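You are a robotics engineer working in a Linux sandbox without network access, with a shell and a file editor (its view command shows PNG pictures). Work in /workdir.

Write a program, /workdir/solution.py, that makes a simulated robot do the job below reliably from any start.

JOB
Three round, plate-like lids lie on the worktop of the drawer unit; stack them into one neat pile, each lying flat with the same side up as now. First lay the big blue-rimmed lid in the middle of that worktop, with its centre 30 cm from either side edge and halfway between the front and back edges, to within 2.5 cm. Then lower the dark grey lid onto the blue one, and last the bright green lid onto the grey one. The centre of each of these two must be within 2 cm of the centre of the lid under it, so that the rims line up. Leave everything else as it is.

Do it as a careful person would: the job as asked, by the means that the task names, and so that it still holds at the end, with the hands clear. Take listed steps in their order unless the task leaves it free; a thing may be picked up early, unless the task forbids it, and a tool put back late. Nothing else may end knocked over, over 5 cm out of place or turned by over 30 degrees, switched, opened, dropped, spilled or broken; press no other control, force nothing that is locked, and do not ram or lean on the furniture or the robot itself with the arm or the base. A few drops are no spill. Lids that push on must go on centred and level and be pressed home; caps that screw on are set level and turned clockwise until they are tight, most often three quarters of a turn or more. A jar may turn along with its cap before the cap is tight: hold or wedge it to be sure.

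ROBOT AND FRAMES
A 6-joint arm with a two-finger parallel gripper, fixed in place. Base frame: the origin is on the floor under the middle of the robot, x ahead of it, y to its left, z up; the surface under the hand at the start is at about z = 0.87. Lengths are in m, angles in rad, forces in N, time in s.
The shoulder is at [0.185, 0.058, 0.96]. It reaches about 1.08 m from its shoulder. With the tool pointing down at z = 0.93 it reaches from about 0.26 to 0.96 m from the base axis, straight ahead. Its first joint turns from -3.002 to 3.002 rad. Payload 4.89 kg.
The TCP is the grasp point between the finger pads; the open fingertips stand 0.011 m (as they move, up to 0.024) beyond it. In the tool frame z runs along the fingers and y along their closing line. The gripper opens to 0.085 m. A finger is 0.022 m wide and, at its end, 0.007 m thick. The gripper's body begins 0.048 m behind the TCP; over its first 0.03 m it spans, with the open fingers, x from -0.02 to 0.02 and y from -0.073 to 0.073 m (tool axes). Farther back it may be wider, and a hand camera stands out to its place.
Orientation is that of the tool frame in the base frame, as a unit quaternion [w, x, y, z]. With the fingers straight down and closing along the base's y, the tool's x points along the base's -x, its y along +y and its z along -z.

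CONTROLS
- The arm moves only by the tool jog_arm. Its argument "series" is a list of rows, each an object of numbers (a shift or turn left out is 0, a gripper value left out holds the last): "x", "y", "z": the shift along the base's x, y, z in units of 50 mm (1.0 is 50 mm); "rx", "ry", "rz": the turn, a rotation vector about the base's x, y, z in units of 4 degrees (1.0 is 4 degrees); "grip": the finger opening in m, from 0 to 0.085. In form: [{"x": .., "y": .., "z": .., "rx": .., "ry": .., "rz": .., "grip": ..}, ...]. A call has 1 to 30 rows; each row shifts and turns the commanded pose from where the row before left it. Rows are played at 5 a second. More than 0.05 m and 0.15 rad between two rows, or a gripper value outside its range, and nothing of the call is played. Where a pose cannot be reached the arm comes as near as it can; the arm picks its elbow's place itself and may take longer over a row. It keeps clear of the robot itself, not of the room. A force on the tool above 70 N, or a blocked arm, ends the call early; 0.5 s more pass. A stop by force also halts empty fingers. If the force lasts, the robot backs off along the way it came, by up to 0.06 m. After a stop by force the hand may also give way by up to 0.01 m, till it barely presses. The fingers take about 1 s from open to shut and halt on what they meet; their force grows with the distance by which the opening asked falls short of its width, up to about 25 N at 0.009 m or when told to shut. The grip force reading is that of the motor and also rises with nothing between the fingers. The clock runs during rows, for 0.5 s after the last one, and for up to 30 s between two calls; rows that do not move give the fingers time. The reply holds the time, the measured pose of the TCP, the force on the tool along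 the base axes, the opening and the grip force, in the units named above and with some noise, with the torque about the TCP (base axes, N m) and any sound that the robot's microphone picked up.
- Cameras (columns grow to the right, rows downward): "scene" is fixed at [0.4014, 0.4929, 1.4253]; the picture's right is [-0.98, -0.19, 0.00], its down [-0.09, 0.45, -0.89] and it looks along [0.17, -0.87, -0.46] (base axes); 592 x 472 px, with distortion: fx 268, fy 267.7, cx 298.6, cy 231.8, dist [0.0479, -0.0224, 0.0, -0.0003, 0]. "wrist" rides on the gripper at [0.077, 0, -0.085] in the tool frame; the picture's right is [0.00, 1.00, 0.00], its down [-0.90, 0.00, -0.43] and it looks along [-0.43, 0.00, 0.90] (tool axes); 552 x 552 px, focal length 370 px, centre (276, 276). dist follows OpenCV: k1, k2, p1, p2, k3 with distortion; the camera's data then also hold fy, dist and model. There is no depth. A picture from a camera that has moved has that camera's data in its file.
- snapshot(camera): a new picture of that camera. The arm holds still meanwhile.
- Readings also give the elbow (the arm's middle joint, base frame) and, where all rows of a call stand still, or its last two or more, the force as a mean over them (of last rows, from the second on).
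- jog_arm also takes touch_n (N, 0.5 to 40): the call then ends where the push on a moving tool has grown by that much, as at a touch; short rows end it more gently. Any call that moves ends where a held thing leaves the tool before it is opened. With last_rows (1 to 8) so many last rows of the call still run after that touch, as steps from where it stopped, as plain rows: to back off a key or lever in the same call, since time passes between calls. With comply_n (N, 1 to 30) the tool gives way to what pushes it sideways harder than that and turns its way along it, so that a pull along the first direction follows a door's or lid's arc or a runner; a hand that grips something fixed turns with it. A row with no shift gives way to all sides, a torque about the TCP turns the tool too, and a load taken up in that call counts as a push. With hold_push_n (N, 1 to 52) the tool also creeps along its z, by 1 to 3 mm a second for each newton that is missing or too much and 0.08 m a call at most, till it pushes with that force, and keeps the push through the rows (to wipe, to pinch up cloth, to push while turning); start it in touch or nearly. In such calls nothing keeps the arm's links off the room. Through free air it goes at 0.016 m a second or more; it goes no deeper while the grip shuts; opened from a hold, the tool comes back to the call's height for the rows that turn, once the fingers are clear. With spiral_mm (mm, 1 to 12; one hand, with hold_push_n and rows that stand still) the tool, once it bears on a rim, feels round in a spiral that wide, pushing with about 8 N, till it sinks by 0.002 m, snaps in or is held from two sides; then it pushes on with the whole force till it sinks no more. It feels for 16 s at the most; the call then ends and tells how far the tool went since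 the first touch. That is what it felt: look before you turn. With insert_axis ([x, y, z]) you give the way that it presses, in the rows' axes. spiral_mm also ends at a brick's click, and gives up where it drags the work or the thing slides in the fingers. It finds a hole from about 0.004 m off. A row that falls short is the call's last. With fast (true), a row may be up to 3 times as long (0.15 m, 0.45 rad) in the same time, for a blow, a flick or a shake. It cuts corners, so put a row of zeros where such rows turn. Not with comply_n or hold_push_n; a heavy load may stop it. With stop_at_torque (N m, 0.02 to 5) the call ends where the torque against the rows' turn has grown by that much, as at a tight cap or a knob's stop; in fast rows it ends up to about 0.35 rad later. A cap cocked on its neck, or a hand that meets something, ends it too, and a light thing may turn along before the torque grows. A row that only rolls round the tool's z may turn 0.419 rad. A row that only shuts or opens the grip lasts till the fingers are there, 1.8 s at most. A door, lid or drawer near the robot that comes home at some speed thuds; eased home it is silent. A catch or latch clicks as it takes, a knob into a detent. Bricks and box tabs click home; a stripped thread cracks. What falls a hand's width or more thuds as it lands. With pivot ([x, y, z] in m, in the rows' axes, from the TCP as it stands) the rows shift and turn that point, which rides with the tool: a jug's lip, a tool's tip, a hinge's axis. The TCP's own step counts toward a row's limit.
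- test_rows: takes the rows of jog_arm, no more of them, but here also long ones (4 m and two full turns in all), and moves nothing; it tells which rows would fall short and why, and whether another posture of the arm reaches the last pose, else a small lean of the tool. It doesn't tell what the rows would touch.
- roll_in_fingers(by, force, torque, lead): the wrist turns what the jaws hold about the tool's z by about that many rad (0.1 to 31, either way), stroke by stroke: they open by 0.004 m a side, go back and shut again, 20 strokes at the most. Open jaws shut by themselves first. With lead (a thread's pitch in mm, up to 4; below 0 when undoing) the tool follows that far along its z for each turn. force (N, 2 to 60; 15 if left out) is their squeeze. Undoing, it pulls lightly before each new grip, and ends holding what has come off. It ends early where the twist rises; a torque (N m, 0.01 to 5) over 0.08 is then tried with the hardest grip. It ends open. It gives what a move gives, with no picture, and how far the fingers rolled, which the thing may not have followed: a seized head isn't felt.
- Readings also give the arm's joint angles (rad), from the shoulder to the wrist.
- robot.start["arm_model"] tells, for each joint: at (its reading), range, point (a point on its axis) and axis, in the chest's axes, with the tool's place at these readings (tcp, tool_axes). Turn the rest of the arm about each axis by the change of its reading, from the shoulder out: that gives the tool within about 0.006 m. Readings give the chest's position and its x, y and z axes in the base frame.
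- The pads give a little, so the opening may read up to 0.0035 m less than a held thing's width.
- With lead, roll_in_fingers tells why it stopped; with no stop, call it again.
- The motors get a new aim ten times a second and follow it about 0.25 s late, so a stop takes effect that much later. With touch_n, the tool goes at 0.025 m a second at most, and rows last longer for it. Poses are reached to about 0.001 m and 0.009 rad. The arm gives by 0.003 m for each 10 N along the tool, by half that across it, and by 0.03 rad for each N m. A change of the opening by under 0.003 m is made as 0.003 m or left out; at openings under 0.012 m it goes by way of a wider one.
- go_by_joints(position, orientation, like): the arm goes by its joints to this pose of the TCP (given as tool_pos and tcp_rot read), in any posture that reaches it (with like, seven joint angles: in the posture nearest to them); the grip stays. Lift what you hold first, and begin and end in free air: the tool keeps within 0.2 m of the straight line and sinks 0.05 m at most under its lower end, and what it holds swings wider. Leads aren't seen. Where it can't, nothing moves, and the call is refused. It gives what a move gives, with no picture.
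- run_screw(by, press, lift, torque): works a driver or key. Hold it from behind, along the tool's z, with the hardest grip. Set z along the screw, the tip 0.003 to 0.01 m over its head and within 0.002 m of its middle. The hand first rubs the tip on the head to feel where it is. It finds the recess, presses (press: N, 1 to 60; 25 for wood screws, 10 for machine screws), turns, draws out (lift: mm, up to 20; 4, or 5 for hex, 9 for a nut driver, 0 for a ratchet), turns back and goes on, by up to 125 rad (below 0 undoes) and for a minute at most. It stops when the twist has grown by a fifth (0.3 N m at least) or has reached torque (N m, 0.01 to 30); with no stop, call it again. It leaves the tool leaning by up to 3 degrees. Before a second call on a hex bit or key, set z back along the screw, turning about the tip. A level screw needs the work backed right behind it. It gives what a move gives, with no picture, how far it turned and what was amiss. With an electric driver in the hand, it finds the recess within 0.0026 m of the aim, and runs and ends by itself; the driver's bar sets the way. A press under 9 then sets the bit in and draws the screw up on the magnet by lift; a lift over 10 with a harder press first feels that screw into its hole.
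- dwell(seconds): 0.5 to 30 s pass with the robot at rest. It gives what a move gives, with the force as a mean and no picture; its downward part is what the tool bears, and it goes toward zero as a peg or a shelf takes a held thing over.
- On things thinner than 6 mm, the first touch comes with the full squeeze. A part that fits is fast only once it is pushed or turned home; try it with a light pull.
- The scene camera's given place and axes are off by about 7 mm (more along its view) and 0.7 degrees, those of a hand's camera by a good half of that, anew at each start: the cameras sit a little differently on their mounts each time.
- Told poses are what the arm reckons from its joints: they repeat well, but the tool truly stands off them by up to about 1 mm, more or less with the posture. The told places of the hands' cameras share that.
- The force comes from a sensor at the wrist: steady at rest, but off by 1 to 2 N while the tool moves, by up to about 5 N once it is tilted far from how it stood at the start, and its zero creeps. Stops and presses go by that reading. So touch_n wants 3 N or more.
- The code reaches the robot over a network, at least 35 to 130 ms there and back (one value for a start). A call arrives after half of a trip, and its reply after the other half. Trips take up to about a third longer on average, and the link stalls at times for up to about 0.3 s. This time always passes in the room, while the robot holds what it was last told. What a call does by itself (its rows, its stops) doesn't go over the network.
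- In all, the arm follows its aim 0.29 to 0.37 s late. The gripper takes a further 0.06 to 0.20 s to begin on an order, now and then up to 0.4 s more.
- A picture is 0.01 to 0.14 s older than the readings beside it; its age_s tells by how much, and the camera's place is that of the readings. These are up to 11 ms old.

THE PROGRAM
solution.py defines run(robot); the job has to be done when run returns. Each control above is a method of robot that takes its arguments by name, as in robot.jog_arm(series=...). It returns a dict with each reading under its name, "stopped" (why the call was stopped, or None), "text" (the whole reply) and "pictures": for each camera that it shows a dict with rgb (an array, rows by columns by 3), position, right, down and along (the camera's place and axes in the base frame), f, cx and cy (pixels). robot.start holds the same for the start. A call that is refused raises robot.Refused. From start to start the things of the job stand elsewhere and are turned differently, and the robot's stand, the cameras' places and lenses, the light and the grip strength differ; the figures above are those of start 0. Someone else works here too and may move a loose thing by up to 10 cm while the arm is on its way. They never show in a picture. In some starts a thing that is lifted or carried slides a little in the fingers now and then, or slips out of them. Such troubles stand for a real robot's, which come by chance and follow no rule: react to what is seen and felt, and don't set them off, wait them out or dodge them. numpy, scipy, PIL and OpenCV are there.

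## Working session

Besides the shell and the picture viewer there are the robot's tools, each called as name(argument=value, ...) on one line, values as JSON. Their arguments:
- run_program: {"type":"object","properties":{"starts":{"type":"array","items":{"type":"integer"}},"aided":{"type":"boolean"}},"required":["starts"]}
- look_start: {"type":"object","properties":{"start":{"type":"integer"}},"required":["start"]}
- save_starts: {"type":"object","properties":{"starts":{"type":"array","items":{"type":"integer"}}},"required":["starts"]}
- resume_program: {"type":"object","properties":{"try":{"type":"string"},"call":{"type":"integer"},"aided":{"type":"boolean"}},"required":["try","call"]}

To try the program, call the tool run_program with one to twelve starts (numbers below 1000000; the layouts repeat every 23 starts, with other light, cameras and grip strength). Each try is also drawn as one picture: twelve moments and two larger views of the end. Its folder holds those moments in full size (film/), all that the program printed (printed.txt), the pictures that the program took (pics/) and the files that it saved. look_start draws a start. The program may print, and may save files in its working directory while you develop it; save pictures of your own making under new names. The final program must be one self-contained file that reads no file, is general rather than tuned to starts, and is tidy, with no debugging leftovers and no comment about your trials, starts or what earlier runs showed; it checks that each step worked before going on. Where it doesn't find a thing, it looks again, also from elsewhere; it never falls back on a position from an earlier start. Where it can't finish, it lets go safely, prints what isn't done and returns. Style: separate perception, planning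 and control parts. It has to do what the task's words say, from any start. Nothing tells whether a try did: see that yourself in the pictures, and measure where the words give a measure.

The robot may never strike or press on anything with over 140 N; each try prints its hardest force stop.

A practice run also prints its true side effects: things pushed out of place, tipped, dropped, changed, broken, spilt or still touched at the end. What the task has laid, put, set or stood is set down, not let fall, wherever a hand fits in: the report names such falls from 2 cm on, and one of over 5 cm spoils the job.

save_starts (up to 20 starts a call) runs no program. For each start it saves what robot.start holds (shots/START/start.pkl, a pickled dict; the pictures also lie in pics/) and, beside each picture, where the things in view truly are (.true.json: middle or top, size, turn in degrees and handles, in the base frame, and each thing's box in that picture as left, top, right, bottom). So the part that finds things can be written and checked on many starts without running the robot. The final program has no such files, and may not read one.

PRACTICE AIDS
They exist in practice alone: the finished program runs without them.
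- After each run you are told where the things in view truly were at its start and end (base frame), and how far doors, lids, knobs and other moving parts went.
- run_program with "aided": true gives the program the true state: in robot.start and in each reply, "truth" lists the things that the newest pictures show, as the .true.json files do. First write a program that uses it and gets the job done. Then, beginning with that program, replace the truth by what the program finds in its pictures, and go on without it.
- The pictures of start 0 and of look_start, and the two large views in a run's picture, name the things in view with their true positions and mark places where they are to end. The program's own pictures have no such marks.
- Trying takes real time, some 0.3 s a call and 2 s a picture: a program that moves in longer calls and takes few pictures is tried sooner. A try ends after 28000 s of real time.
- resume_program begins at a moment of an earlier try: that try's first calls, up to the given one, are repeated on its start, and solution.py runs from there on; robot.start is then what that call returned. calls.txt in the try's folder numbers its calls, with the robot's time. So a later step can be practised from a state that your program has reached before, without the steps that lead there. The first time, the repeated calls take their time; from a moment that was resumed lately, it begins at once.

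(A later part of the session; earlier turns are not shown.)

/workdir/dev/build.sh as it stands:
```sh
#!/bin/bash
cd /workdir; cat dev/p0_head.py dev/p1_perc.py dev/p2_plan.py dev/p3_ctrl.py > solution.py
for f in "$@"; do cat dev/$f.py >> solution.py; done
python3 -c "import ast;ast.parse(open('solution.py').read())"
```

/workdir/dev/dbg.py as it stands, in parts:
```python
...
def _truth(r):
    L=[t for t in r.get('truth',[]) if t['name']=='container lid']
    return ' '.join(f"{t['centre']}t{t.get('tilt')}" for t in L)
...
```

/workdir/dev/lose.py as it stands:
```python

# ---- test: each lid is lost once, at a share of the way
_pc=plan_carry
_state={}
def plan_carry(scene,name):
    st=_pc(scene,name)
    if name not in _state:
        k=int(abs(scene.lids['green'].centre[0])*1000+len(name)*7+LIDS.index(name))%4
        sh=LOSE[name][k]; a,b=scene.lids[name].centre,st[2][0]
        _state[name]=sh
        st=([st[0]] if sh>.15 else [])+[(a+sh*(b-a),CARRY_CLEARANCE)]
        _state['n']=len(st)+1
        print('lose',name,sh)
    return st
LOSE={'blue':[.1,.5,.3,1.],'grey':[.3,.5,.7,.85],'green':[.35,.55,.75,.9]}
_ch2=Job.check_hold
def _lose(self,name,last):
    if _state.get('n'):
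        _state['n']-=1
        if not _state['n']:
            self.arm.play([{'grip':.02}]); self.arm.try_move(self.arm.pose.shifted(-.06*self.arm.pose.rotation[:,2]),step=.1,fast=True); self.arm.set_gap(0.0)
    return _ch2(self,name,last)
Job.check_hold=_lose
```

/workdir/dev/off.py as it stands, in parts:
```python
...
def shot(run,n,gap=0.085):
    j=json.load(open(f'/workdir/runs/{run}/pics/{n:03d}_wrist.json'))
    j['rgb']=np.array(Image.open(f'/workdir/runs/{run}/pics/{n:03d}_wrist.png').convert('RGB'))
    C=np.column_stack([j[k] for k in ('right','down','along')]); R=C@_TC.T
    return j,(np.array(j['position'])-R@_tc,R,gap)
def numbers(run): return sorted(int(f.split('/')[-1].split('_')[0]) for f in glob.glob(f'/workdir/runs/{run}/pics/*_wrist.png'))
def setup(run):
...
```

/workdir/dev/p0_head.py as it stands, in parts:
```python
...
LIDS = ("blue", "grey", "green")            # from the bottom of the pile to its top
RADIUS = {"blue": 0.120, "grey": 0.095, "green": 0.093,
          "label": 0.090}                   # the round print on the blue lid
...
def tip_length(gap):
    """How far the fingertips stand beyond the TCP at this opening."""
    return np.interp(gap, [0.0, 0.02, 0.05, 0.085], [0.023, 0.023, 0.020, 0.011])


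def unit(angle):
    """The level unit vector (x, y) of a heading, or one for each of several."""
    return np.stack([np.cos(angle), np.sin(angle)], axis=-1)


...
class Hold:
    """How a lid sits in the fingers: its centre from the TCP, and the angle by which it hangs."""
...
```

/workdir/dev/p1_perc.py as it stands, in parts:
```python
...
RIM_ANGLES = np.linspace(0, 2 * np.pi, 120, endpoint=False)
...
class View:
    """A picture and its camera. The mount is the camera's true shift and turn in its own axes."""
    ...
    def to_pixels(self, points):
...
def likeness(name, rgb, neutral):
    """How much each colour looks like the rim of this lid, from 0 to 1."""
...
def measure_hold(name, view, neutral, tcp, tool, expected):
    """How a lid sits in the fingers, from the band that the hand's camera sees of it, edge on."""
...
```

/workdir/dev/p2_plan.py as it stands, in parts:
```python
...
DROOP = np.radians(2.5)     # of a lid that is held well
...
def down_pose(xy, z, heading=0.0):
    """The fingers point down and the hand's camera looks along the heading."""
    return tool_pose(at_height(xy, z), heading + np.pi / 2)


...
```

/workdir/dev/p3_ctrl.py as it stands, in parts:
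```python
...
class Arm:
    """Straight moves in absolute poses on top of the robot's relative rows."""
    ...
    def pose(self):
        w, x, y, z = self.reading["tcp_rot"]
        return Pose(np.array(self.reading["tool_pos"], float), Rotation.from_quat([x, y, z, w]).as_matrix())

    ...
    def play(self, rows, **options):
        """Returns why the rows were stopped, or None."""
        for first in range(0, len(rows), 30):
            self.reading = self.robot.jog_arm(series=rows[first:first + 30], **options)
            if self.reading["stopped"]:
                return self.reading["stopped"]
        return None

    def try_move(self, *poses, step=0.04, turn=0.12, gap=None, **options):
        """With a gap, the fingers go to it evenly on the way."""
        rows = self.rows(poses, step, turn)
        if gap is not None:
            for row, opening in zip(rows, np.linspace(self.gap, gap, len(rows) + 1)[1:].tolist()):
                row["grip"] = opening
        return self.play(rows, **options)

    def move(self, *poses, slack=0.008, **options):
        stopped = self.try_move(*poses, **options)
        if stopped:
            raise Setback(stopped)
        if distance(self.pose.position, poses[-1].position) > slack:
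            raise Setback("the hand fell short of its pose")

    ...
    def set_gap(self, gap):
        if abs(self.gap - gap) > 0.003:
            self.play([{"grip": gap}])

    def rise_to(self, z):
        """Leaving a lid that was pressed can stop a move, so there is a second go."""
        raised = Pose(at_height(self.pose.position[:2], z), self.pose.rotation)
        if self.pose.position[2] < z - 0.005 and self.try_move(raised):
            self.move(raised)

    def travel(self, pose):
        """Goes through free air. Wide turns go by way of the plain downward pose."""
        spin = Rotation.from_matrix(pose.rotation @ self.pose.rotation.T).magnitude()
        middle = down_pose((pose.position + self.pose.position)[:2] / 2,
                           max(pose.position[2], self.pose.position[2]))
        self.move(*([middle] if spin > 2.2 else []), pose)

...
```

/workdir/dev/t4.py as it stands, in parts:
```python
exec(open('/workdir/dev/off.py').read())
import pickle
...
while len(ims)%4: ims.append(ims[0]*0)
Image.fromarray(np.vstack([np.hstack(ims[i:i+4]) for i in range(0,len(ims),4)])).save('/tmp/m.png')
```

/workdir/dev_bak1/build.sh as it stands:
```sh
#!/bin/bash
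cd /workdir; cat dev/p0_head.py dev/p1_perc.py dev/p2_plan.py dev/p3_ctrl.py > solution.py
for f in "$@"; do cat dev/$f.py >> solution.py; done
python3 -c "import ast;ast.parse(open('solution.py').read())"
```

```bash
cd /workdir && cat > dev/act.py <<'E'
import sys,re
# one line per action: truth before it (as of the last survey)
for f in sys.argv[2:]:
    print('==',f); n=0; on=False; last=''
    for l in open(f):
        t=re.findall(r'\[[^\]]*\]t\d+',l)
        if t: last=' '.join(t).replace('0.','.').replace(', ',' ')
        if l.startswith('lose') or l.startswith('move'): on=True
        if l.startswith('  survey'): est=' '.join(re.findall(r'\w+\[[^\]]*\]L\ds[\d.]+',l)).replace('0.','.')
        if on and not l.startswith(' '):
            print(l.strip()[:28].ljust(28),last,'|',re.sub(r'blue|grey|green','',est) if not l.startswith(('lose','setb')) else ''); n+=1
            if n>=int(sys.argv[1]): break
E
python3 dev/act.py 12 runs/021_start{0,3,8}/log.txt; python3 dev/act.py 18 runs/021_start{5,6}/log.txt
```

```text
== runs/021_start0/log.txt
lose blue 1.0                [.367 -.378 .876]t0 [.406 -.668 .876]t0 [.773 -.22 .876]t0 | 
slide the grey lid           [.599 -.43 .876]t0 [.406 -.668 .876]t0 [.773 -.22 .876]t0 | [ .6   -.429]L0s1.00 [ .406 -.669]L0s.81 [ .775 -.217]L0s.71
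lay the grey lid             [.599 -.43 .876]t0 [.348 -.382 .876]t0 [.773 -.22 .876]t0 | [ .6   -.429]L0s1.00 [ .348 -.38 ]L0s.93 [ .775 -.217]L0s.75
lose grey 0.3                [.599 -.43 .876]t0 [.348 -.382 .876]t0 [.773 -.22 .876]t0 | 
slide the grey lid           [.62 -.431 .876]t0 [.408 -.395 .876]t0 [.773 -.22 .876]t0 | [ .62 -.43]L0s.99 [ .407 -.394]L0s.90 [ .775 -.217]L0s.74
slide the blue lid           [.62 -.431 .876]t0 [.385 -.662 .876]t0 [.773 -.22 .876]t0 | [ .62  -.431]L0s1.00 [ .384 -.663]L0s.82 [ .775 -.217]L0s.83
slide the grey lid           [.601 -.43 .876]t0 [.385 -.662 .876]t0 [.773 -.22 .876]t0 | [ .601 -.429]L0s1.00 [ .384 -.663]L0s.83 [ .775 -.217]L0s.74
lay the grey lid             [.601 -.43 .876]t0 [.347 -.381 .876]t0 [.773 -.22 .876]t0 | [ .601 -.429]L0s1.00 [ .347 -.38 ]L0s.94 [ .775 -.217]L0s.75
slide the green lid          [.601 -.43 .876]t0 [.604 -.428 .889]t0 [.773 -.22 .876]t0 | [ .601 -.429]L0s1.00 [ .603 -.428]L1s1.00 [ .775 -.217]L0s.72
lay the green lid            [.601 -.43 .876]t0 [.604 -.428 .889]t0 [.347 -.379 .876]t0 | [ .601 -.429]L0s1.00 [ .603 -.428]L1s1.00 [ .346 -.378]L0s1.00
lose green 0.75              [.601 -.43 .876]t0 [.604 -.428 .889]t0 [.347 -.379 .876]t0 | 
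push the green lid           [.601 -.43 .876]t0 [.604 -.428 .889]t0 [.534 -.418 .897]t11 | [ .6   -.428]L0s.68 [ .601 -.427]L1s.57 [ .535 -.416]L2s1.00
== runs/021_start3/log.txt
lose blue 0.1                [.367 -.377 .876]t0 [.375 -.662 .876]t0 [.696 -.22 .876]t0 | 
slide the blue lid           [.387 -.384 .876]t0 [.375 -.662 .876]t0 [.696 -.22 .876]t0 | [ .385 -.383]L0s.97 [ .374 -.664]L0s.83 [ .697 -.217]L0s1.00
slide the grey lid           [.6 -.428 .876]t0 [.375 -.662 .876]t0 [.696 -.22 .876]t0 | [ .6   -.428]L0s1.00 [ .374 -.664]L0s.83 [ .697 -.217]L0s1.00
lay the grey lid             [.6 -.428 .876]t0 [.348 -.381 .876]t0 [.696 -.22 .876]t0 | [ .6   -.428]L0s1.00 [ .346 -.38 ]L0s.90 [ .697 -.217]L0s.97
lose grey 0.5                [.6 -.428 .876]t0 [.348 -.381 .876]t0 [.696 -.22 .876]t0 | 
slide the grey lid           [.6 -.428 .876]t0 [.468 -.409 .885]t5 [.696 -.22 .876]t0 | [ .6   -.428]L0s.76 [ .466 -.409]L1s.89 [ .697 -.217]L0s.97
slide the grey lid           [.514 -.414 .876]t0 [.362 -.386 .883]t6 [.696 -.22 .876]t0 | [ .513 -.413]L0s.77 [ .36  -.387]L1s.93 [ .697 -.217]L0s.97
slide the grey lid           [.522 -.548 .876]t0 [.373 -.635 .884]t5 [.696 -.22 .876]t0 | [ .522 -.548]L0s.82 [ .371 -.636]L1s.78 [ .697 -.217]L0s.99
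slide the grey lid           [.513 -.556 .876]t0 [.356 -.656 .878]t8 [.696 -.22 .876]t0 | [ .513 -.556]L0s.86 [ .352 -.655]L1s.57 [ .697 -.217]L0s.99
slide the grey lid           [.513 -.556 .876]t0 [.356 -.657 .878]t8 [.696 -.22 .876]t0 | [ .513 -.556]L0s.86 [ .352 -.655]L1s.57 [ .696 -.217]L0s1.00
slide the grey lid           [.513 -.556 .876]t0 [.356 -.657 .878]t8 [.696 -.22 .876]t0 | [ .513 -.556]L0s.87 [ .352 -.656]L1s.57 [ .697 -.218]L0s.97
slide the grey lid           [.513 -.556 .876]t0 [.356 -.657 .878]t8 [.696 -.22 .876]t0 | [ .513 -.556]L0s.87 [ .351 -.655]L1s.56 [ .697 -.217]L0s1.00
== runs/021_start8/log.txt
lose blue 0.5                [.368 -.378 .876]t0 [.385 -.663 .876]t0 [.705 -.22 .876]t0 | 
slide the blue lid           [.463 -.419 .876]t0 [.385 -.663 .876]t0 [.705 -.22 .876]t0 | [ .461 -.419]L0s.93 [ .383 -.665]L0s.81 [ .705 -.219]L0s.93
slide the grey lid           [.599 -.428 .876]t0 [.385 -.663 .876]t0 [.705 -.22 .876]t0 | [ .598 -.429]L0s1.00 [ .383 -.665]L0s.79 [ .705 -.219]L0s.97
lay the grey lid             [.599 -.428 .876]t0 [.348 -.382 .876]t0 [.705 -.22 .876]t0 | [ .598 -.428]L0s1.00 [ .346 -.381]L0s.93 [ .705 -.219]L0s.95
lose grey 0.7                [.599 -.428 .876]t0 [.348 -.382 .876]t0 [.705 -.22 .876]t0 | 
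push the grey lid            [.599 -.428 .876]t0 [.519 -.418 .889]t8 [.705 -.22 .876]t0 | [ .598 -.429]L0s.69 [ .521 -.419]L1s.93 [ .705 -.219]L0s.93
push the blue lid            [.635 -.435 .876]t0 [.546 -.421 .888]t7 [.705 -.22 .876]t0 | [ .634 -.436]L0s.70 [ .547 -.422]L1s1.00 [ .705 -.219]L0s.97
push the grey lid            [.599 -.428 .876]t0 [.51 -.414 .888]t7 [.705 -.22 .876]t0 | [ .597 -.429]L0s.70 [ .509 -.414]L1s.93 [ .705 -.219]L0s.95
push the blue lid            [.631 -.435 .876]t0 [.536 -.418 .887]t7 [.705 -.22 .876]t0 | [ .63  -.436]L0s.71 [ .536 -.419]L1s1.00 [ .705 -.219]L0s.94
push the grey lid            [.599 -.431 .876]t0 [.504 -.413 .887]t7 [.705 -.22 .876]t0 | [ .597 -.431]L0s.71 [ .503 -.414]L1s.93 [ .705 -.218]L0s.95
setback: stopped in row 5: t [.629 -.438 .876]t0 [.536 -.42 .887]t7 [.705 -.22 .876]t0 | 
push the blue lid            [.629 -.438 .876]t0 [.536 -.42 .887]t7 [.705 -.22 .876]t0 | [ .628 -.439]L0s.71 [ .536 -.421]L1s.99 [ .705 -.218]L0s.97
== runs/021_start5/log.txt
lose blue 0.1                [.366 -.38 .876]t0 [.406 -.668 .876]t0 [.781 -.22 .876]t0 | 
slide the blue lid           [.385 -.387 .876]t0 [.406 -.668 .876]t0 [.781 -.22 .876]t0 | [ .384 -.387]L0s.99 [ .405 -.671]L0s.81 [ .784 -.219]L0s.64
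slide the grey lid           [.597 -.43 .876]t0 [.406 -.668 .876]t0 [.781 -.22 .876]t0 | [ .597 -.43 ]L0s1.00 [ .405 -.671]L0s.82 [ .784 -.219]L0s.63
lay the grey lid             [.597 -.43 .876]t0 [.347 -.385 .876]t0 [.781 -.22 .876]t0 | [ .598 -.43 ]L0s1.00 [ .345 -.384]L0s.94 [ .784 -.219]L0s.63
lose grey 0.5                [.597 -.43 .876]t0 [.347 -.385 .876]t0 [.781 -.22 .876]t0 | 
slide the grey lid           [.597 -.43 .876]t0 [.464 -.412 .885]t5 [.781 -.22 .876]t0 | [ .597 -.43 ]L0s.76 [ .463 -.412]L1s.88 [ .784 -.22 ]L0s.63
slide the grey lid           [.523 -.416 .876]t0 [.361 -.387 .883]t7 [.781 -.22 .876]t0 | [ .523 -.416]L0s.79 [ .36  -.387]L1s.91 [ .785 -.219]L0s.62
slide the grey lid           [.634 -.363 .876]t0 [.558 -.203 .884]t5 [.786 -.218 .876]t0 | [ .635 -.363]L0s.85 [ .557 -.2  ]L1s.65 [ .789 -.218]L0s.53
slide the grey lid           [.537 -.666 .876]t0 [.398 -.613 .885]t5 [.784 -.216 .876]t0 | [ .537 -.669]L0s.59 [ .397 -.615]L1s.87 [ .788 -.215]L0s.65
slide the grey lid           [.549 -.431 .876]t0 [.552 -.234 .883]t4 [.784 -.216 .876]t0 | [ .549 -.432]L0s.91 [ .551 -.232]L1s.68 [ .786 -.215]L0s.62
slide the blue lid           [.552 -.41 .876]t0 [.565 -.195 .876]t0 [.784 -.216 .876]t0 | [ .553 -.41 ]L0s1.00 [ .566 -.192]L0s.68 [ .787 -.215]L0s.64
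slide the grey lid           [.599 -.429 .876]t0 [.565 -.195 .876]t0 [.784 -.216 .876]t0 | [ .6   -.429]L0s1.00 [ .566 -.191]L0s.68 [ .787 -.215]L0s.62
lay the grey lid             [.599 -.429 .876]t0 [.347 -.381 .876]t0 [.784 -.216 .876]t0 | [ .6   -.429]L0s1.00 [ .345 -.381]L0s.94 [ .787 -.216]L0s.62
setback: the grey lid has sl [.599 -.429 .876]t0 [.346 -.38 .876]t0 [.784 -.216 .876]t0 | 
lay the grey lid             [.599 -.429 .876]t0 [.346 -.38 .876]t0 [.784 -.216 .876]t0 | [ .6   -.429]L0s1.00 [ .344 -.38 ]L0s.94 [ .788 -.215]L0s.62
push the grey lid            [.594 -.432 .876]t0 [.626 -.41 .889]t0 [.784 -.216 .876]t0 | [ .595 -.432]L0s.71 [ .626 -.409]L1s.96 [ .787 -.215]L0s.65
slide the green lid          [.593 -.432 .876]t0 [.597 -.432 .889]t0 [.784 -.216 .876]t0 | [ .594 -.433]L0s1.00 [ .597 -.431]L1s1.00 [ .787 -.215]L0s.61
lay the green lid            [.593 -.432 .876]t0 [.597 -.432 .889]t0 [.345 -.381 .876]t0 | [ .595 -.433]L0s1.00 [ .597 -.431]L1s1.00 [ .344 -.381]L0s1.00
== runs/021_start6/log.txt
lose blue 1.0                [.367 -.326 .876]t0 [.386 -.612 .876]t0 [.71 -.17 .876]t0 | 
slide the grey lid           [.606 -.379 .876]t0 [.386 -.612 .876]t0 [.71 -.17 .876]t0 | [ .606 -.379]L0s1.00 [ .384 -.614]L0s.82 [ .711 -.169]L0s.89
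lay the grey lid             [.606 -.379 .876]t0 [.348 -.336 .876]t0 [.71 -.17 .876]t0 | [ .606 -.379]L0s1.00 [ .347 -.335]L0s.93 [ .711 -.169]L0s.90
lose grey 0.3                [.606 -.379 .876]t0 [.348 -.336 .876]t0 [.71 -.17 .876]t0 | 
slide the grey lid           [.616 -.377 .876]t0 [.405 -.345 .876]t0 [.71 -.17 .876]t0 | [ .616 -.377]L0s.98 [ .403 -.345]L0s.90 [ .711 -.169]L0s.90
slide the blue lid           [.616 -.377 .876]t0 [.386 -.613 .876]t0 [.71 -.17 .876]t0 | [ .616 -.377]L0s1.00 [ .384 -.615]L0s.81 [ .711 -.169]L0s.91
slide the grey lid           [.603 -.38 .876]t0 [.386 -.613 .876]t0 [.71 -.17 .876]t0 | [ .603 -.38 ]L0s1.00 [ .384 -.614]L0s.81 [ .711 -.169]L0s.93
lay the grey lid             [.603 -.38 .876]t0 [.349 -.334 .876]t0 [.71 -.17 .876]t0 | [ .603 -.38 ]L0s1.00 [ .348 -.333]L0s.92 [ .711 -.169]L0s.91
slide the green lid          [.603 -.38 .876]t0 [.609 -.379 .889]t0 [.71 -.17 .876]t0 | [ .602 -.381]L0s1.00 [ .607 -.378]L1s.97 [ .711 -.169]L0s.93
lay the green lid            [.603 -.38 .876]t0 [.609 -.379 .889]t0 [.346 -.331 .876]t0 | [ .602 -.38 ]L0s1.00 [ .607 -.378]L1s1.00 [ .344 -.33 ]L0s1.00
lose green 0.55              [.603 -.38 .876]t0 [.609 -.379 .889]t0 [.346 -.331 .876]t0 | 
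slide the green lid          [.603 -.38 .876]t0 [.609 -.379 .889]t0 [.488 -.348 .892]t10 | [ .601 -.38 ]L0s.72 [ .606 -.378]L1s.72 [ .489 -.348]L1s1.00
slide the green lid          [.603 -.38 .876]t0 [.609 -.379 .889]t0 [.386 -.336 .876]t0 | [ .602 -.38 ]L0s1.00 [ .607 -.378]L1s.97 [ .384 -.336]L0s1.00
lay the green lid            [.603 -.38 .876]t0 [.609 -.379 .889]t0 [.346 -.329 .876]t0 | [ .602 -.38 ]L0s1.00 [ .607 -.378]L1s1.00 [ .344 -.329]L0s1.00
push the green lid           [.603 -.38 .876]t0 [.609 -.379 .889]t0 [.621 -.368 .902]t0 | [ .603 -.38 ]L0s.73 [ .61  -.378]L1s.43 [ .62  -.367]L2s1.00
the blue lid is in place, 4  [.603 -.38 .876]t0 [.603 -.386 .889]t0 [.612 -.377 .902]t0 | [ .603 -.38 ]L0s.78 [ .606 -.385]L1s.40 [ .61  -.377]L2s1.00
the grey lid is in place, 6  [.603 -.38 .876]t0 [.603 -.386 .889]t0 [.612 -.377 .902]t0 | [ .603 -.38 ]L0s.78 [ .606 -.385]L1s.40 [ .61  -.377]L2s1.00
the green lid is in place, 1 [.603 -.38 .876]t0 [.603 -.386 .889]t0 [.612 -.377 .902]t0 | [ .603 -.38 ]L0s.78 [ .606 -.385]L1s.40 [ .61  -.377]L2s1.00
```

```bash
cd /workdir; for s in 3 8 0; do echo start $s; t=$(awk '/^lose (grey 0.[57]|green)/{f=1} f&&/^  survey/{print $3; exit}' runs/021_start$s/log.txt); echo t=$t; grep " $t s" runs/021_start$s/calls.txt; done
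cat > dev/e8.py <<'E'

# ---- experiment
def run(robot):
    arm=Arm(robot); arm.reading=robot.snapshot(camera='scene')
    def lids():
        r=robot.snapshot(camera='scene'); L=[t for t in r['truth'] if t['name']=='container lid']
        return {('blue' if t['size'][0]>.22 else 'grey' if t['size'][0]>.188 else 'green'):t for t in L}
    def show(tag):
        print(tag,arm.pose.position,arm.reading['ft_force'],_truth(arm.reading))
    L=[t for t in arm.reading['truth'] if t['name']=='container lid']; print([(t['centre'],t['size'],t['tilt']) for t in L])
    top=max(L,key=lambda t:t['tilt']); low=max(L,key=lambda t:t['size'][0]); R=.094
    c=np.array(top['centre'][:2]); out=c-low['centre'][:2]; d=np.linalg.norm(out); out/=d
    heading=np.arctan(out[1]/out[0]); gap=GAP; tip=tip_length(gap)
    p=c+OUT*out
    arm.set_gap(gap); arm.travel(down_pose(p,.87+.10,heading)); arm.move(down_pose(p,.87+.045+tip,heading),step=.02)
    arm.try_move(down_pose(p,.87+.004+tip,heading),step=.002,touch_n=4); show('touch')
    arm.play([{}]*3,hold_push_n=PRESS); show('press')
    n=4
    for k in range(1,n+1):
        q=p+out*(.12+R+.015-d)*k/n
        arm.try_move(down_pose(q,arm.pose.position[2],heading),step=.004,hold_push_n=PRESS); show(k)
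    arm.rise_to(1.0); show('end')
GAP,OUT,PRESS=0.03,0.068,4.0
E
dev/build.sh dbg e8
```

```text
start 3
t=242.8
159 242.8 s jog_arm
start 8
t=233.0
161 233.0 s jog_arm
start 0
t=441.4
284 441.4 s jog_arm
```

```bash
cd /workdir && sed -i "s/arm=Arm(robot); arm.reading=robot.snapshot(camera='scene')/arm=Arm(robot); arm.reading=robot.snapshot(camera='wrist')/" dev/e8.py && dev/build.sh dbg e8
```

```text
(no output)
```

resume_program(try="021_start3", call=159, aided=true)

```text
start 3: the program crashed; ended at 243 s after 1 calls; force stops 0; side effects: none; picture: runs/022_start3/film.png
truly, at the start (base frame, m): container lid middle [0.406, -0.27, 0.876], turned 90.0 degrees; supply unit worktop top [0.598, -0.43, 0.87], turned -90.0 degrees; container lid middle [0.376, -0.61, 0.876], turned 90.0 degrees; container lid middle [0.696, -0.22, 0.876], turned 90.0 degrees
truly, at the end (base frame, m): container lid middle [0.6, -0.428, 0.876], turned 90.0 degrees; supply unit worktop top [0.598, -0.43, 0.87], turned -90.0 degrees; container lid middle [0.468, -0.409, 0.885], turned 88.0 degrees; container lid middle [0.696, -0.22, 0.876], turned 90.0 degrees; top supply unit drawer middle [0.532, -0.43, 0.744], slid to 0.0 (shut 0.0, open 0.445); empty roll core middle [0.786, -0.69, 0.898], turned 90.0 degrees
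truly, parts that move: top supply unit drawer slides from 0 (shut) to 445 (open) mm: 0 at the start, 0 to 0 on the way, 0 at the end; second supply unit drawer slides from 0 (shut) to 445 (open) mm: 0 at the start, 0 to 0 on the way, 0 at the end; third supply unit drawer slides from 0 (shut) to 445 (open) mm: 0 at the start, 0 to 0 on the way, 0 at the end
[([0.6, -0.428, 0.876], [0.241, 0.239, 0.013], 0), ([0.468, -0.409, 0.885], [0.19, 0.189, 0.013], 5), ([0.696, -0.22, 0.876], [0.186, 0.185, 0.013], 0)]
Traceback (most recent call last):
  File "solution.py", line 1182, in run
    arm.set_gap(gap); arm.travel(down_pose(p,.87+.10,heading)); arm.move(down_pose(p,.87+.045+tip,heading),step=.02)
    ~~~~~~~~~~~^^^^^
  File "solution.py", line 829, in set_gap
    if abs(self.gap - gap) > 0.003:
           ^^^^^^^^
  File "solution.py", line 789, in gap
    return self.reading["finger_gap"]
           ~~~~~~~~~~~~^^^^^^^^^^^^^^
KeyError: 'finger_gap'
```

resume_program(try="021_start8", call=161, aided=true)

```text
start 8: the program crashed; ended at 233 s after 1 calls; force stops 0; side effects: none; picture: runs/023_start8/film.png
truly, at the start (base frame, m): container lid middle [0.415, -0.27, 0.876], turned 90.0 degrees; supply unit worktop top [0.598, -0.43, 0.87], turned -90.0 degrees; container lid middle [0.385, -0.61, 0.876], turned 90.0 degrees; container lid middle [0.705, -0.22, 0.876], turned 90.0 degrees; top supply unit drawer middle [0.532, -0.43, 0.744], slid to 0.0 (shut 0.0, open 0.445)
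truly, at the end (base frame, m): container lid middle [0.599, -0.428, 0.876], turned 90.0 degrees; supply unit worktop top [0.598, -0.43, 0.87], turned -90.0 degrees; container lid middle [0.519, -0.418, 0.889], turned 89.0 degrees; container lid middle [0.705, -0.22, 0.876], turned 90.0 degrees; top supply unit drawer middle [0.532, -0.43, 0.744], slid to 0.0 (shut 0.0, open 0.445); empty roll core middle [0.795, -0.69, 0.898], turned 90.0 degrees
truly, parts that move: top supply unit drawer slides from 0 (shut) to 445 (open) mm: 0 at the start, 0 to 0 on the way, 0 at the end; second supply unit drawer slides from 0 (shut) to 445 (open) mm: 0 at the start, 0 to 0 on the way, 0 at the end; cardboard box left flap turns from -90 (shut) to 60 (open) degrees: 7 at the start, 7 to 7 on the way, 7 at the end; third supply unit drawer slides from 0 (shut) to 445 (open) mm: 0 at the start, 0 to 0 on the way, 0 at the end
[([0.599, -0.428, 0.876], [0.241, 0.239, 0.013], 0), ([0.519, -0.418, 0.889], [0.19, 0.189, 0.013], 8), ([0.705, -0.22, 0.876], [0.186, 0.185, 0.013], 0)]
Traceback (most recent call last):
  File "solution.py", line 1182, in run
    arm.set_gap(gap); arm.travel(down_pose(p,.87+.10,heading)); arm.move(down_pose(p,.87+.045+tip,heading),step=.02)
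    ~~~~~~~~~~~^^^^^
  File "solution.py", line 829, in set_gap
    if abs(self.gap - gap) > 0.003:
           ^^^^^^^^
  File "solution.py", line 789, in gap
    return self.reading["finger_gap"]
           ~~~~~~~~~~~~^^^^^^^^^^^^^^
KeyError: 'finger_gap'
```

resume_program(try="021_start0", call=284, aided=true)

```text
start 0: the program crashed; ended at 442 s after 1 calls; force stops 0; side effects: none; picture: runs/024_start0/film.png
truly, at the start (base frame, m): container lid middle [0.483, -0.27, 0.876], turned 90.0 degrees; supply unit worktop top [0.598, -0.43, 0.87], turned -90.0 degrees; container lid middle [0.453, -0.61, 0.876], turned 90.0 degrees; container lid middle [0.773, -0.22, 0.876], turned 90.0 degrees
truly, at the end (base frame, m): container lid middle [0.601, -0.43, 0.876], turned 88.0 degrees; supply unit worktop top [0.598, -0.43, 0.87], turned -90.0 degrees; container lid middle [0.604, -0.428, 0.889], turned 95.0 degrees; container lid middle [0.534, -0.418, 0.897], turned 89.0 degrees; top supply unit drawer middle [0.532, -0.43, 0.744], slid to 0.0 (shut 0.0, open 0.445); empty roll core middle [0.863, -0.69, 0.898], turned 90.0 degrees
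truly, parts that move: top supply unit drawer slides from 0 (shut) to 445 (open) mm: 0 at the start, 0 to 0 on the way, 0 at the end; cardboard box left flap turns from -90 (shut) to 60 (open) degrees: 7 at the start, 7 to 7 on the way, 7 at the end; second supply unit drawer slides from 0 (shut) to 445 (open) mm: 0 at the start, 0 to 0 on the way, 0 at the end; third supply unit drawer slides from 0 (shut) to 445 (open) mm: 0 at the start, 0 to 0 on the way, 0 at the end
[([0.601, -0.43, 0.876], [0.241, 0.239, 0.013], 0), ([0.604, -0.428, 0.889], [0.19, 0.189, 0.013], 0), ([0.534, -0.418, 0.897], [0.186, 0.185, 0.013], 11)]
Traceback (most recent call last):
  File "solution.py", line 1182, in run
    arm.set_gap(gap); arm.travel(down_pose(p,.87+.10,heading)); arm.move(down_pose(p,.87+.045+tip,heading),step=.02)
    ~~~~~~~~~~~^^^^^
  File "solution.py", line 829, in set_gap
    if abs(self.gap - gap) > 0.003:
           ^^^^^^^^
  File "solution.py", line 789, in gap
    return self.reading["finger_gap"]
           ~~~~~~~~~~~~^^^^^^^^^^^^^^
KeyError: 'finger_gap'
```

```bash
cd /workdir && sed -i "s/arm=Arm(robot); arm.reading=robot.snapshot(camera='wrist')/arm=Arm(robot)/" dev/e8.py && dev/build.sh dbg e8
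```

```text
(no output)
```

resume_program(try="021_start3", call=159, aided=true)

```text
start 3: the program ran to its end; ended at 263 s after 10 calls; force stops 0; side effects: none; picture: runs/025_start3/film.png
truly, at the start (base frame, m): container lid middle [0.406, -0.27, 0.876], turned 90.0 degrees; supply unit worktop top [0.598, -0.43, 0.87], turned -90.0 degrees; container lid middle [0.376, -0.61, 0.876], turned 90.0 degrees; container lid middle [0.696, -0.22, 0.876], turned 90.0 degrees
truly, at the end (base frame, m): container lid middle [0.599, -0.427, 0.876], turned 90.0 degrees; supply unit worktop top [0.598, -0.43, 0.87], turned -90.0 degrees; container lid middle [0.386, -0.396, 0.876], turned 89.0 degrees; container lid middle [0.696, -0.22, 0.876], turned 90.0 degrees; top supply unit drawer middle [0.532, -0.43, 0.744], slid to 0.0 (shut 0.0, open 0.445)
truly, parts that move: top supply unit drawer slides from 0 (shut) to 445 (open) mm: 0 at the start, 0 to 0 on the way, 0 at the end; second supply unit drawer slides from 0 (shut) to 445 (open) mm: 0 at the start, 0 to 0 on the way, 0 at the end
[([0.6, -0.428, 0.876], [0.241, 0.239, 0.013], 0), ([0.468, -0.409, 0.885], [0.19, 0.189, 0.013], 5), ([0.696, -0.22, 0.876], [0.186, 0.185, 0.013], 0)]
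touch [ 0.4  -0.4   0.91] [-0.1, 0.3, 1.4] [0.6, -0.428, 0.876]t0 [0.468, -0.409, 0.885]t5 [0.696, -0.22, 0.876]t0
press [ 0.4  -0.4   0.91] [-0.3, 0.8, 5.5] [0.6, -0.428, 0.876]t0 [0.468, -0.409, 0.885]t5 [0.696, -0.22, 0.876]t0
1 [ 0.377 -0.396  0.91 ] [1.7, 0.3, 2.6] [0.599, -0.427, 0.876]t0 [0.447, -0.405, 0.884]t5 [0.696, -0.22, 0.876]t0
2 [ 0.354 -0.393  0.909] [1.6, 0.3, 3.6] [0.599, -0.427, 0.876]t0 [0.425, -0.403, 0.884]t5 [0.696, -0.22, 0.876]t0
3 [ 0.33  -0.389  0.909] [1.2, 0.1, 3.2] [0.599, -0.427, 0.876]t0 [0.404, -0.399, 0.883]t4 [0.696, -0.22, 0.876]t0
4 [ 0.306 -0.386  0.907] [0.1, -0.1, 0.5] [0.599, -0.427, 0.876]t0 [0.386, -0.396, 0.876]t0 [0.696, -0.22, 0.876]t0
end [ 0.306 -0.385  1.   ] [-0.2, 0.2, -0.5] [0.599, -0.427, 0.876]t0 [0.386, -0.396, 0.876]t0 [0.696, -0.22, 0.876]t0
```

resume_program(try="021_start8", call=161, aided=true)

```text
start 8: the program ran to its end; ended at 255 s after 10 calls; force stops 0; side effects: none; picture: runs/026_start8/film.png
truly, at the start (base frame, m): container lid middle [0.415, -0.27, 0.876], turned 90.0 degrees; supply unit worktop top [0.598, -0.43, 0.87], turned -90.0 degrees; container lid middle [0.385, -0.61, 0.876], turned 90.0 degrees; container lid middle [0.705, -0.22, 0.876], turned 90.0 degrees; top supply unit drawer middle [0.532, -0.43, 0.744], slid to 0.0 (shut 0.0, open 0.445)
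truly, at the end (base frame, m): container lid middle [0.596, -0.428, 0.876], turned 89.0 degrees; supply unit worktop top [0.598, -0.43, 0.87], turned -90.0 degrees; container lid middle [0.384, -0.402, 0.876], turned 89.0 degrees; container lid middle [0.705, -0.22, 0.876], turned 90.0 degrees; top supply unit drawer middle [0.532, -0.43, 0.744], slid to 0.0 (shut 0.0, open 0.445)
truly, parts that move: top supply unit drawer slides from 0 (shut) to 445 (open) mm: 0 at the start, 0 to 0 on the way, 0 at the end; second supply unit drawer slides from 0 (shut) to 445 (open) mm: 0 at the start, 0 to 0 on the way, 0 at the end; third supply unit drawer slides from 0 (shut) to 445 (open) mm: 0 at the start, 0 to 0 on the way, 0 at the end
[([0.599, -0.428, 0.876], [0.241, 0.239, 0.013], 0), ([0.519, -0.418, 0.889], [0.19, 0.189, 0.013], 8), ([0.705, -0.22, 0.876], [0.186, 0.185, 0.013], 0)]
touch [ 0.452 -0.41   0.911] [-0.4, -0.2, -0.6] [0.599, -0.428, 0.876]t0 [0.519, -0.418, 0.889]t8 [0.705, -0.22, 0.876]t0
press [ 0.452 -0.41   0.911] [-1.1, 1.0, 5.5] [0.599, -0.428, 0.876]t0 [0.52, -0.418, 0.889]t8 [0.705, -0.22, 0.876]t0
1 [ 0.415 -0.405  0.91 ] [0.2, 0.3, 1.4] [0.599, -0.428, 0.876]t0 [0.485, -0.414, 0.886]t6 [0.705, -0.22, 0.876]t0
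2 [ 0.379 -0.4    0.909] [1.7, -0.2, 4.3] [0.598, -0.428, 0.876]t0 [0.452, -0.411, 0.885]t5 [0.705, -0.22, 0.876]t0
3 [ 0.341 -0.396  0.909] [1.3, -0.5, 3.1] [0.597, -0.428, 0.876]t0 [0.414, -0.407, 0.884]t4 [0.705, -0.22, 0.876]t0
4 [ 0.305 -0.391  0.907] [0.3, 0.0, 0.9] [0.596, -0.428, 0.876]t0 [0.384, -0.402, 0.876]t0 [0.705, -0.22, 0.876]t0
end [ 0.305 -0.391  0.999] [0.0, 0.0, -0.7] [0.596, -0.428, 0.876]t0 [0.384, -0.402, 0.876]t0 [0.705, -0.22, 0.876]t0
```

resume_program(try="021_start0", call=284, aided=true)

```text
start 0: the program ran to its end; ended at 464 s after 10 calls; force stops 0; side effects: none; picture: runs/027_start0/film.png
truly, at the start (base frame, m): container lid middle [0.483, -0.27, 0.876], turned 90.0 degrees; supply unit worktop top [0.598, -0.43, 0.87], turned -90.0 degrees; container lid middle [0.453, -0.61, 0.876], turned 90.0 degrees; container lid middle [0.773, -0.22, 0.876], turned 90.0 degrees
truly, at the end (base frame, m): container lid middle [0.601, -0.43, 0.876], turned 88.0 degrees; supply unit worktop top [0.598, -0.43, 0.87], turned -90.0 degrees; container lid middle [0.604, -0.428, 0.889], turned 95.0 degrees; container lid middle [0.39, -0.391, 0.876], turned 91.0 degrees; top supply unit drawer middle [0.532, -0.43, 0.744], slid to 0.0 (shut 0.0, open 0.445)
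truly, parts that move: top supply unit drawer slides from 0 (shut) to 445 (open) mm: 0 at the start, 0 to 0 on the way, 0 at the end; second supply unit drawer slides from 0 (shut) to 445 (open) mm: 0 at the start, 0 to 0 on the way, 0 at the end; third supply unit drawer slides from 0 (shut) to 445 (open) mm: 0 at the start, 0 to 0 on the way, 0 at the end
[([0.601, -0.43, 0.876], [0.241, 0.239, 0.013], 0), ([0.604, -0.428, 0.889], [0.19, 0.189, 0.013], 0), ([0.534, -0.418, 0.897], [0.186, 0.185, 0.013], 11)]
touch [ 0.467 -0.406  0.914] [-0.5, -0.3, 1.0] [0.601, -0.43, 0.876]t0 [0.604, -0.428, 0.889]t0 [0.534, -0.418, 0.898]t13
press [ 0.467 -0.406  0.914] [-1.1, 0.3, 4.8] [0.601, -0.43, 0.876]t0 [0.604, -0.428, 0.889]t0 [0.534, -0.418, 0.898]t13
1 [ 0.427 -0.398  0.912] [1.1, -0.6, 2.5] [0.601, -0.43, 0.876]t0 [0.604, -0.428, 0.889]t0 [0.496, -0.409, 0.893]t10
2 [ 0.388 -0.393  0.912] [1.2, 0.4, 2.8] [0.601, -0.43, 0.876]t0 [0.604, -0.428, 0.889]t0 [0.457, -0.403, 0.891]t9
3 [ 0.348 -0.385  0.91 ] [0.2, -0.3, 0.4] [0.601, -0.43, 0.876]t0 [0.604, -0.428, 0.889]t0 [0.419, -0.395, 0.884]t4
4 [ 0.309 -0.378  0.906] [0.3, -0.4, 1.2] [0.601, -0.43, 0.876]t0 [0.604, -0.428, 0.889]t0 [0.39, -0.391, 0.877]t0
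end [ 0.309 -0.378  0.999] [-0.7, 0.1, -0.3] [0.601, -0.43, 0.876]t0 [0.604, -0.428, 0.889]t0 [0.39, -0.391, 0.876]t0
```

```bash
cd /workdir && awk '/too deep/{f=1} f' runs/021_start5/log.txt | grep -A24 "^lay the grey" | head -26 | tail -19 | cut -c1-170 | sed 's/0\./\./g'; grep -B14 "too deep" runs/021_start5/log.txt | grep hold; python3 dev/rel2.py 020 021
```

```text
  hold grey 561.4 est -3 1 .0 true 0 -1 .5
   . 563.8 [ .304 -.437  .938] .0125 [6.3, 2.6, -1.6]  [.599, -.429, .876]t0 [.379, -.385, .928]t7 [.784, -.216, .876]t0
  hold grey 563.8 est -3 1 2.2 true 0 -1 1.1
   . 565.8 [ .348 -.445  .938] .0125 [6.5, 2.5, -1.7]  [.599, -.429, .876]t0 [.423, -.394, .928]t7 [.784, -.216, .876]t0
  hold grey 565.8 est -3 1 3.0 true -1 -1 1.3
   . 57.1 [ .53  -.478  .939] .0125 [6.2, 2.8, -1.4]  [.599, -.429, .876]t0 [.605, -.426, .929]t7 [.784, -.216, .876]t0
  hold grey 57.1 est -3 1 2.2 true -0 -0 1.0
   . 571.9 [ .532 -.478  .933] .0125 [6.6, 2.1, -1.3]  [.599, -.429, .876]t0 [.607, -.427, .917]t11 [.784, -.216, .876]t0
  hold grey 571.9 est -34 -3 1.5 true -0 -1 1.5
   . 573.9 [ .557 -.456  .928] .0125 [5.6, 2.7, 1.6]  [.599, -.428, .876]t0 [.631, -.405, .906]t14 [.784, -.216, .876]t0
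  hold grey 573.9 est -2 1 2.2 true 0 -1 1.0
   . 576.4 [ .557 -.456  .929] .0355 [8.4, 3.2, 5.3]  [.596, -.431, .877]t0 [.629, -.407, .9]t12 [.784, -.216, .876]t0
   . 579.1 [ .539 -.471  .923] .0492 [4.0, 1.1, -.6]  [.594, -.432, .876]t0 [.626, -.41, .889]t0 [.784, -.216, .876]t0
   . 583.6 [ .495 -.503  .925] .0492 [3.8, 1.3, -.3]  [.594, -.432, .876]t0 [.626, -.41, .889]t0 [.784, -.216, .876]t0
  on finger 2 grey False
   . 584.8 [ .495 -.503  1.   ] .0492 [3.5, 1.1, -.6]  [.594, -.432, .876]t0 [.626, -.41, .889]t0 [.784, -.216, .876]t0
   . 586.5 [ .495 -.503  1.   ] .0852 [3.5, 1.0, -1.0]  [.594, -.432, .876]t0 [.626, -.41, .889]t0 [.784, -.216, .876]t0
   . 589.5 [ .359 -.299  1.22 ] .0852 [.5, -.2, -.1]  [.594, -.432, .876]t0 [.626, -.41, .889]t0 [.784, -.216, .876]t0
   . 591.7 [ .359 -.561  1.22 ] .0852 [.8, .7, .5]  [.594, -.432, .876]t0 [.626, -.41, .889]t0 [.784, -.216, .876]t0
  hold grey 510.7 est -3 1 3.0 true 0 -1 1.3
  hold grey 512.6 est -30 -2 0.0 true 0 -0 1.6
  hold grey 517.5 est -3 2 6.0 true 0 -1 1.2
  hold grey 519.7 est -3 1 3.0 true -0 -0 1.6
  hold grey 521.5 est -34 -3 1.5 true -0 -1 1.4
020_start0   blue   8/12  4/11  6/6   1/0  s 1 F 1 | grey  14/13 12/10-11/11-14/0  s 1 F 1 b -1 | gree   0/11 -1/7 -12/11-14/0  s 0 F 0 b  0
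020_start3   blue   8/13  6/10  8/6   5/0  s 2 F 0 | gree   1/10 -2/6   1/7 -11/0  s-1 F 0 b  0
021_start0   blue -55/17-57/14  6/7  -1/0  s-2 F 0 | grey  14/0  14/0  15/0  15/0  s-15 F 0 | grey   5/13  2/9   5/7   4/0  s-0 F 0 b  0 | gree   4/0   4/0 -41/8 -48/11 s48 F 0 b  0Traceback (most recent call last):
  File "/workdir/dev/rel2.py", line 23, in <module>
    s+=' s%2.0f F%2.0f'%(1000*(t[-1][0][:2]-base)@v,max(F)-F[0])
                               ~^^^^
IndexError: list index out of range
```

```bash
cd /workdir && cat > dev/t3.py <<'E'
exec(open('/workdir/dev/off.py').read())
import time,os,pickle
def load(run):
    f=f'/workdir/runs/{run}/holds.pkl'
    if os.path.exists(f): return pickle.load(open(f,'rb'))
    job=setup(run); out=[]
    calls=[(int(l.split()[0]),float(l.split()[1]),l.split()[3]) for l in open(f'/workdir/runs/{run}/calls.txt') if l[0].isdigit()]
    for l in open(f'/workdir/runs/{run}/log.txt'):
        w=l.split()
        if l.startswith('  hold') and 'true' in w:
            n=next(c for c,t,k in calls if k=='snapshot' and t>=float(w[2])-.01)
            b=.031 if run[:3]<'020' else .026
            if run[:3]=='020' and sum(o[1]==w[1] for o in out)<6: b=.042
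            out.append((n,w[1],RADIUS[w[1]]-b+.023+float(w[8])/1000,float(w[9])/1000,float(w[10]),job.mount,job.neutral,b))
    pickle.dump(out,open(f,'wb')); return out
ims=[];E={n:[] for n in LIDS}
for run in sorted(os.path.basename(p) for a in sys.argv[1:] for p in glob.glob(f'/workdir/runs/{a}*')):
    for n,name,ah,asd,dr,mount,neutral,b in load(run):
        s=shot(run,n,0.0125); tcp,tool,_=s[1]; v=View(s[0],mount)
        m=measure_hold(name,v,neutral,tcp,tool,Hold(RADIUS[name]-b+.023,0,DROOP))
        e=(1000*(m.ahead-ah),1000*(m.aside-asd),np.degrees(m.droop)-dr); E[name].append(e)
        if abs(e[0])>5 or abs(e[1])>6 or abs(e[2])>3.5:
            print(run,n,name,'err %.0f %.0f %.1f'%e)
            im=(255*(s[0]['rgb']/255)**.6).astype(np.uint8); lk=np.repeat((likeness(name,cv2.GaussianBlur(v.rgb,(0,0),1.5),neutral)*200).astype(np.uint8)[...,None],3,2).copy()
            x,z=(RADIUS[name]*unit(RIM_ANGLES)+[m.aside,m.ahead]).T; px=v.to_pixels(tcp+np.column_stack([x,0*x,z])@(tool@Rotation.from_rotvec([m.droop,0,0]).as_matrix()).T)
            for r in (px[:,1].min(),px[:,1].max()): cv2.line(lk,(0,int(r)),(552,int(r)),(255,0,0),1)
            ims.append((abs(e[0]),np.hstack([im[:,220:330],lk[:,220:330]])))
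for n in LIDS: print(n,len(E[n]),np.mean(E[n],axis=0).round(1),np.std(E[n],axis=0).round(1),np.abs(E[n]).max(axis=0).round(1))
if ims: Image.fromarray(np.hstack([i for _,i in sorted(ims,key=lambda t:-t[0])[:7]])).save('/tmp/m.png')
E
time python3 dev/t3.py 018 019 020 021
```

```text
Traceback (most recent call last):
  File "/workdir/dev/t3.py", line 19, in <module>
    s=shot(run,n,0.0125); tcp,tool,_=s[1]; v=View(s[0],mount)
  File "<string>", line 10, in shot
FileNotFoundError: [Errno 2] No such file or directory: '/workdir/runs/018_start11/pics/073_wrist.json'

real	0m32.037s
user	0m25.718s
sys	0m6.056s
```

View /tmp/m.png

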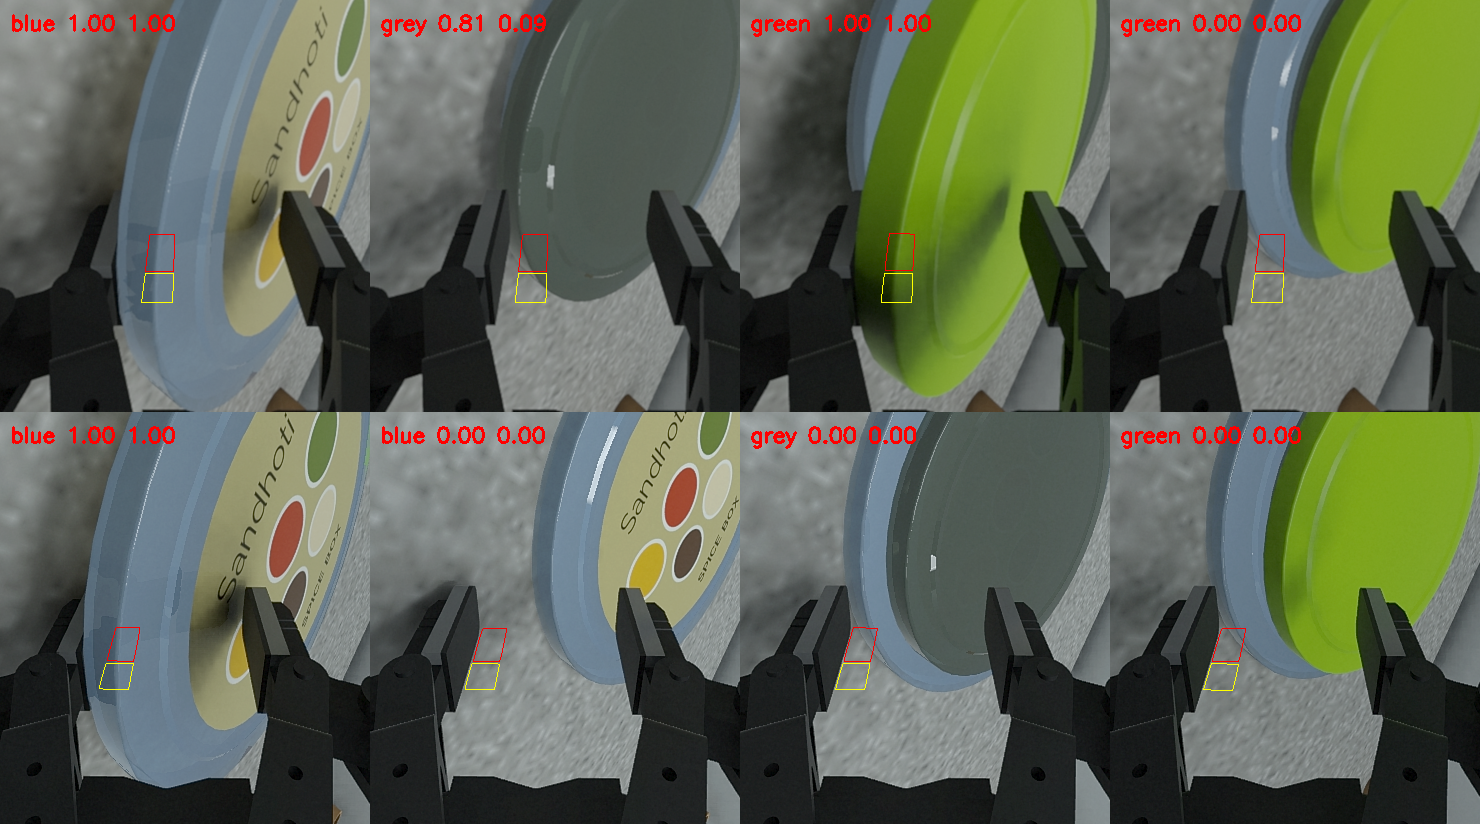

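```bash
cd /workdir && ls runs/018_start11/pics | wc -l; grep -c snapshot runs/018_start11/calls.txt; ls runs/018_start11/pics/*.png | head -12 | xargs -n1 basename | tr '\n' ' '; grep snapshot runs/018_start11/calls.txt | head -8 | tr '\n' ' '; cat runs/018_start11/pics/$(ls runs/018_start11/pics | grep wrist.json | sed -n 8p) | tr -d ' \n' | cut -c1-500
```

```text
114
55
000_scene.png 000_wrist.png 004_wrist.png 008_wrist.png 011_wrist.png 015_wrist.png 018_wrist.png 025_wrist.png 028_wrist.png 032_wrist.png 034_wrist.png 039_wrist.png 3 6.6 s snapshot 6 13.2 s snapshot 9 17.0 s snapshot 12 19.7 s snapshot 15 22.1 s snapshot 21 48.2 s snapshot 24 50.8 s snapshot 27 53.4 s snapshot {"position":[0.2833,-0.5597,1.3056],"right":[-0.0026,1.0,0.0024],"down":[0.9053,0.0013,0.4247],"along":[0.4247,0.0032,-0.9054],"f":369.9,"cx":276.0,"cy":276.0,"age_s":0.019}
```

```bash
cd /workdir && rm -f runs/*/holds.pkl && python3 - <<'E'
s=open('dev/t3.py').read()
s=s.replace("n=next(c for c,t,k in calls if k=='snapshot' and t>=float(w[2])-.01)","n=next(p for p,(c,t,k) in zip(numbers(run)[1:],[c for c in calls if c[2]=='snapshot']) if t>=float(w[2])-.01)")
open('dev/t3.py','w').write(s)
E
time python3 dev/t3.py 018 019 020 021
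```

```text
018_start13 87 blue err 6 -0 0.5
018_start13 90 blue err 6 -0 -0.6
019_start7 152 grey err -6 -1 0.4
020_start0 221 grey err -10 -1 -2.1
020_start0 223 grey err -12 -1 -2.0
020_start0 225 grey err -10 -1 -1.6
021_start0 151 grey err 6 -10 -13.8
021_start3 91 blue err -2 1 -9.7
021_start3 171 grey err 2 -3 -9.4
021_start5 165 grey err -35 -2 1.8
021_start5 173 grey err 7 -13 -7.2
021_start5 361 grey err -31 -2 -0.1
021_start5 368 grey err -35 -2 0.9
021_start5 400 grey err -33 -2 0.0
021_start6 145 grey err -8 0 1.6
021_start6 153 grey err 0 -1 -8.3
021_start8 172 grey err -9 12 -5.5
blue 87 [-0.2  0.6 -0.4] [2.1 1.2 1.4] [5.7 3.  9.7]
grey 96 [-3.7  0.8 -0.5] [6.7 2.4 2.3] [35.4 13.2 13.8]
green 84 [-1.8  1.  -0.2] [1.2 0.8 1.1] [4.5 2.5 2.6]
real	9m28.327s
user	7m44.262s
sys	1m29.409s
```

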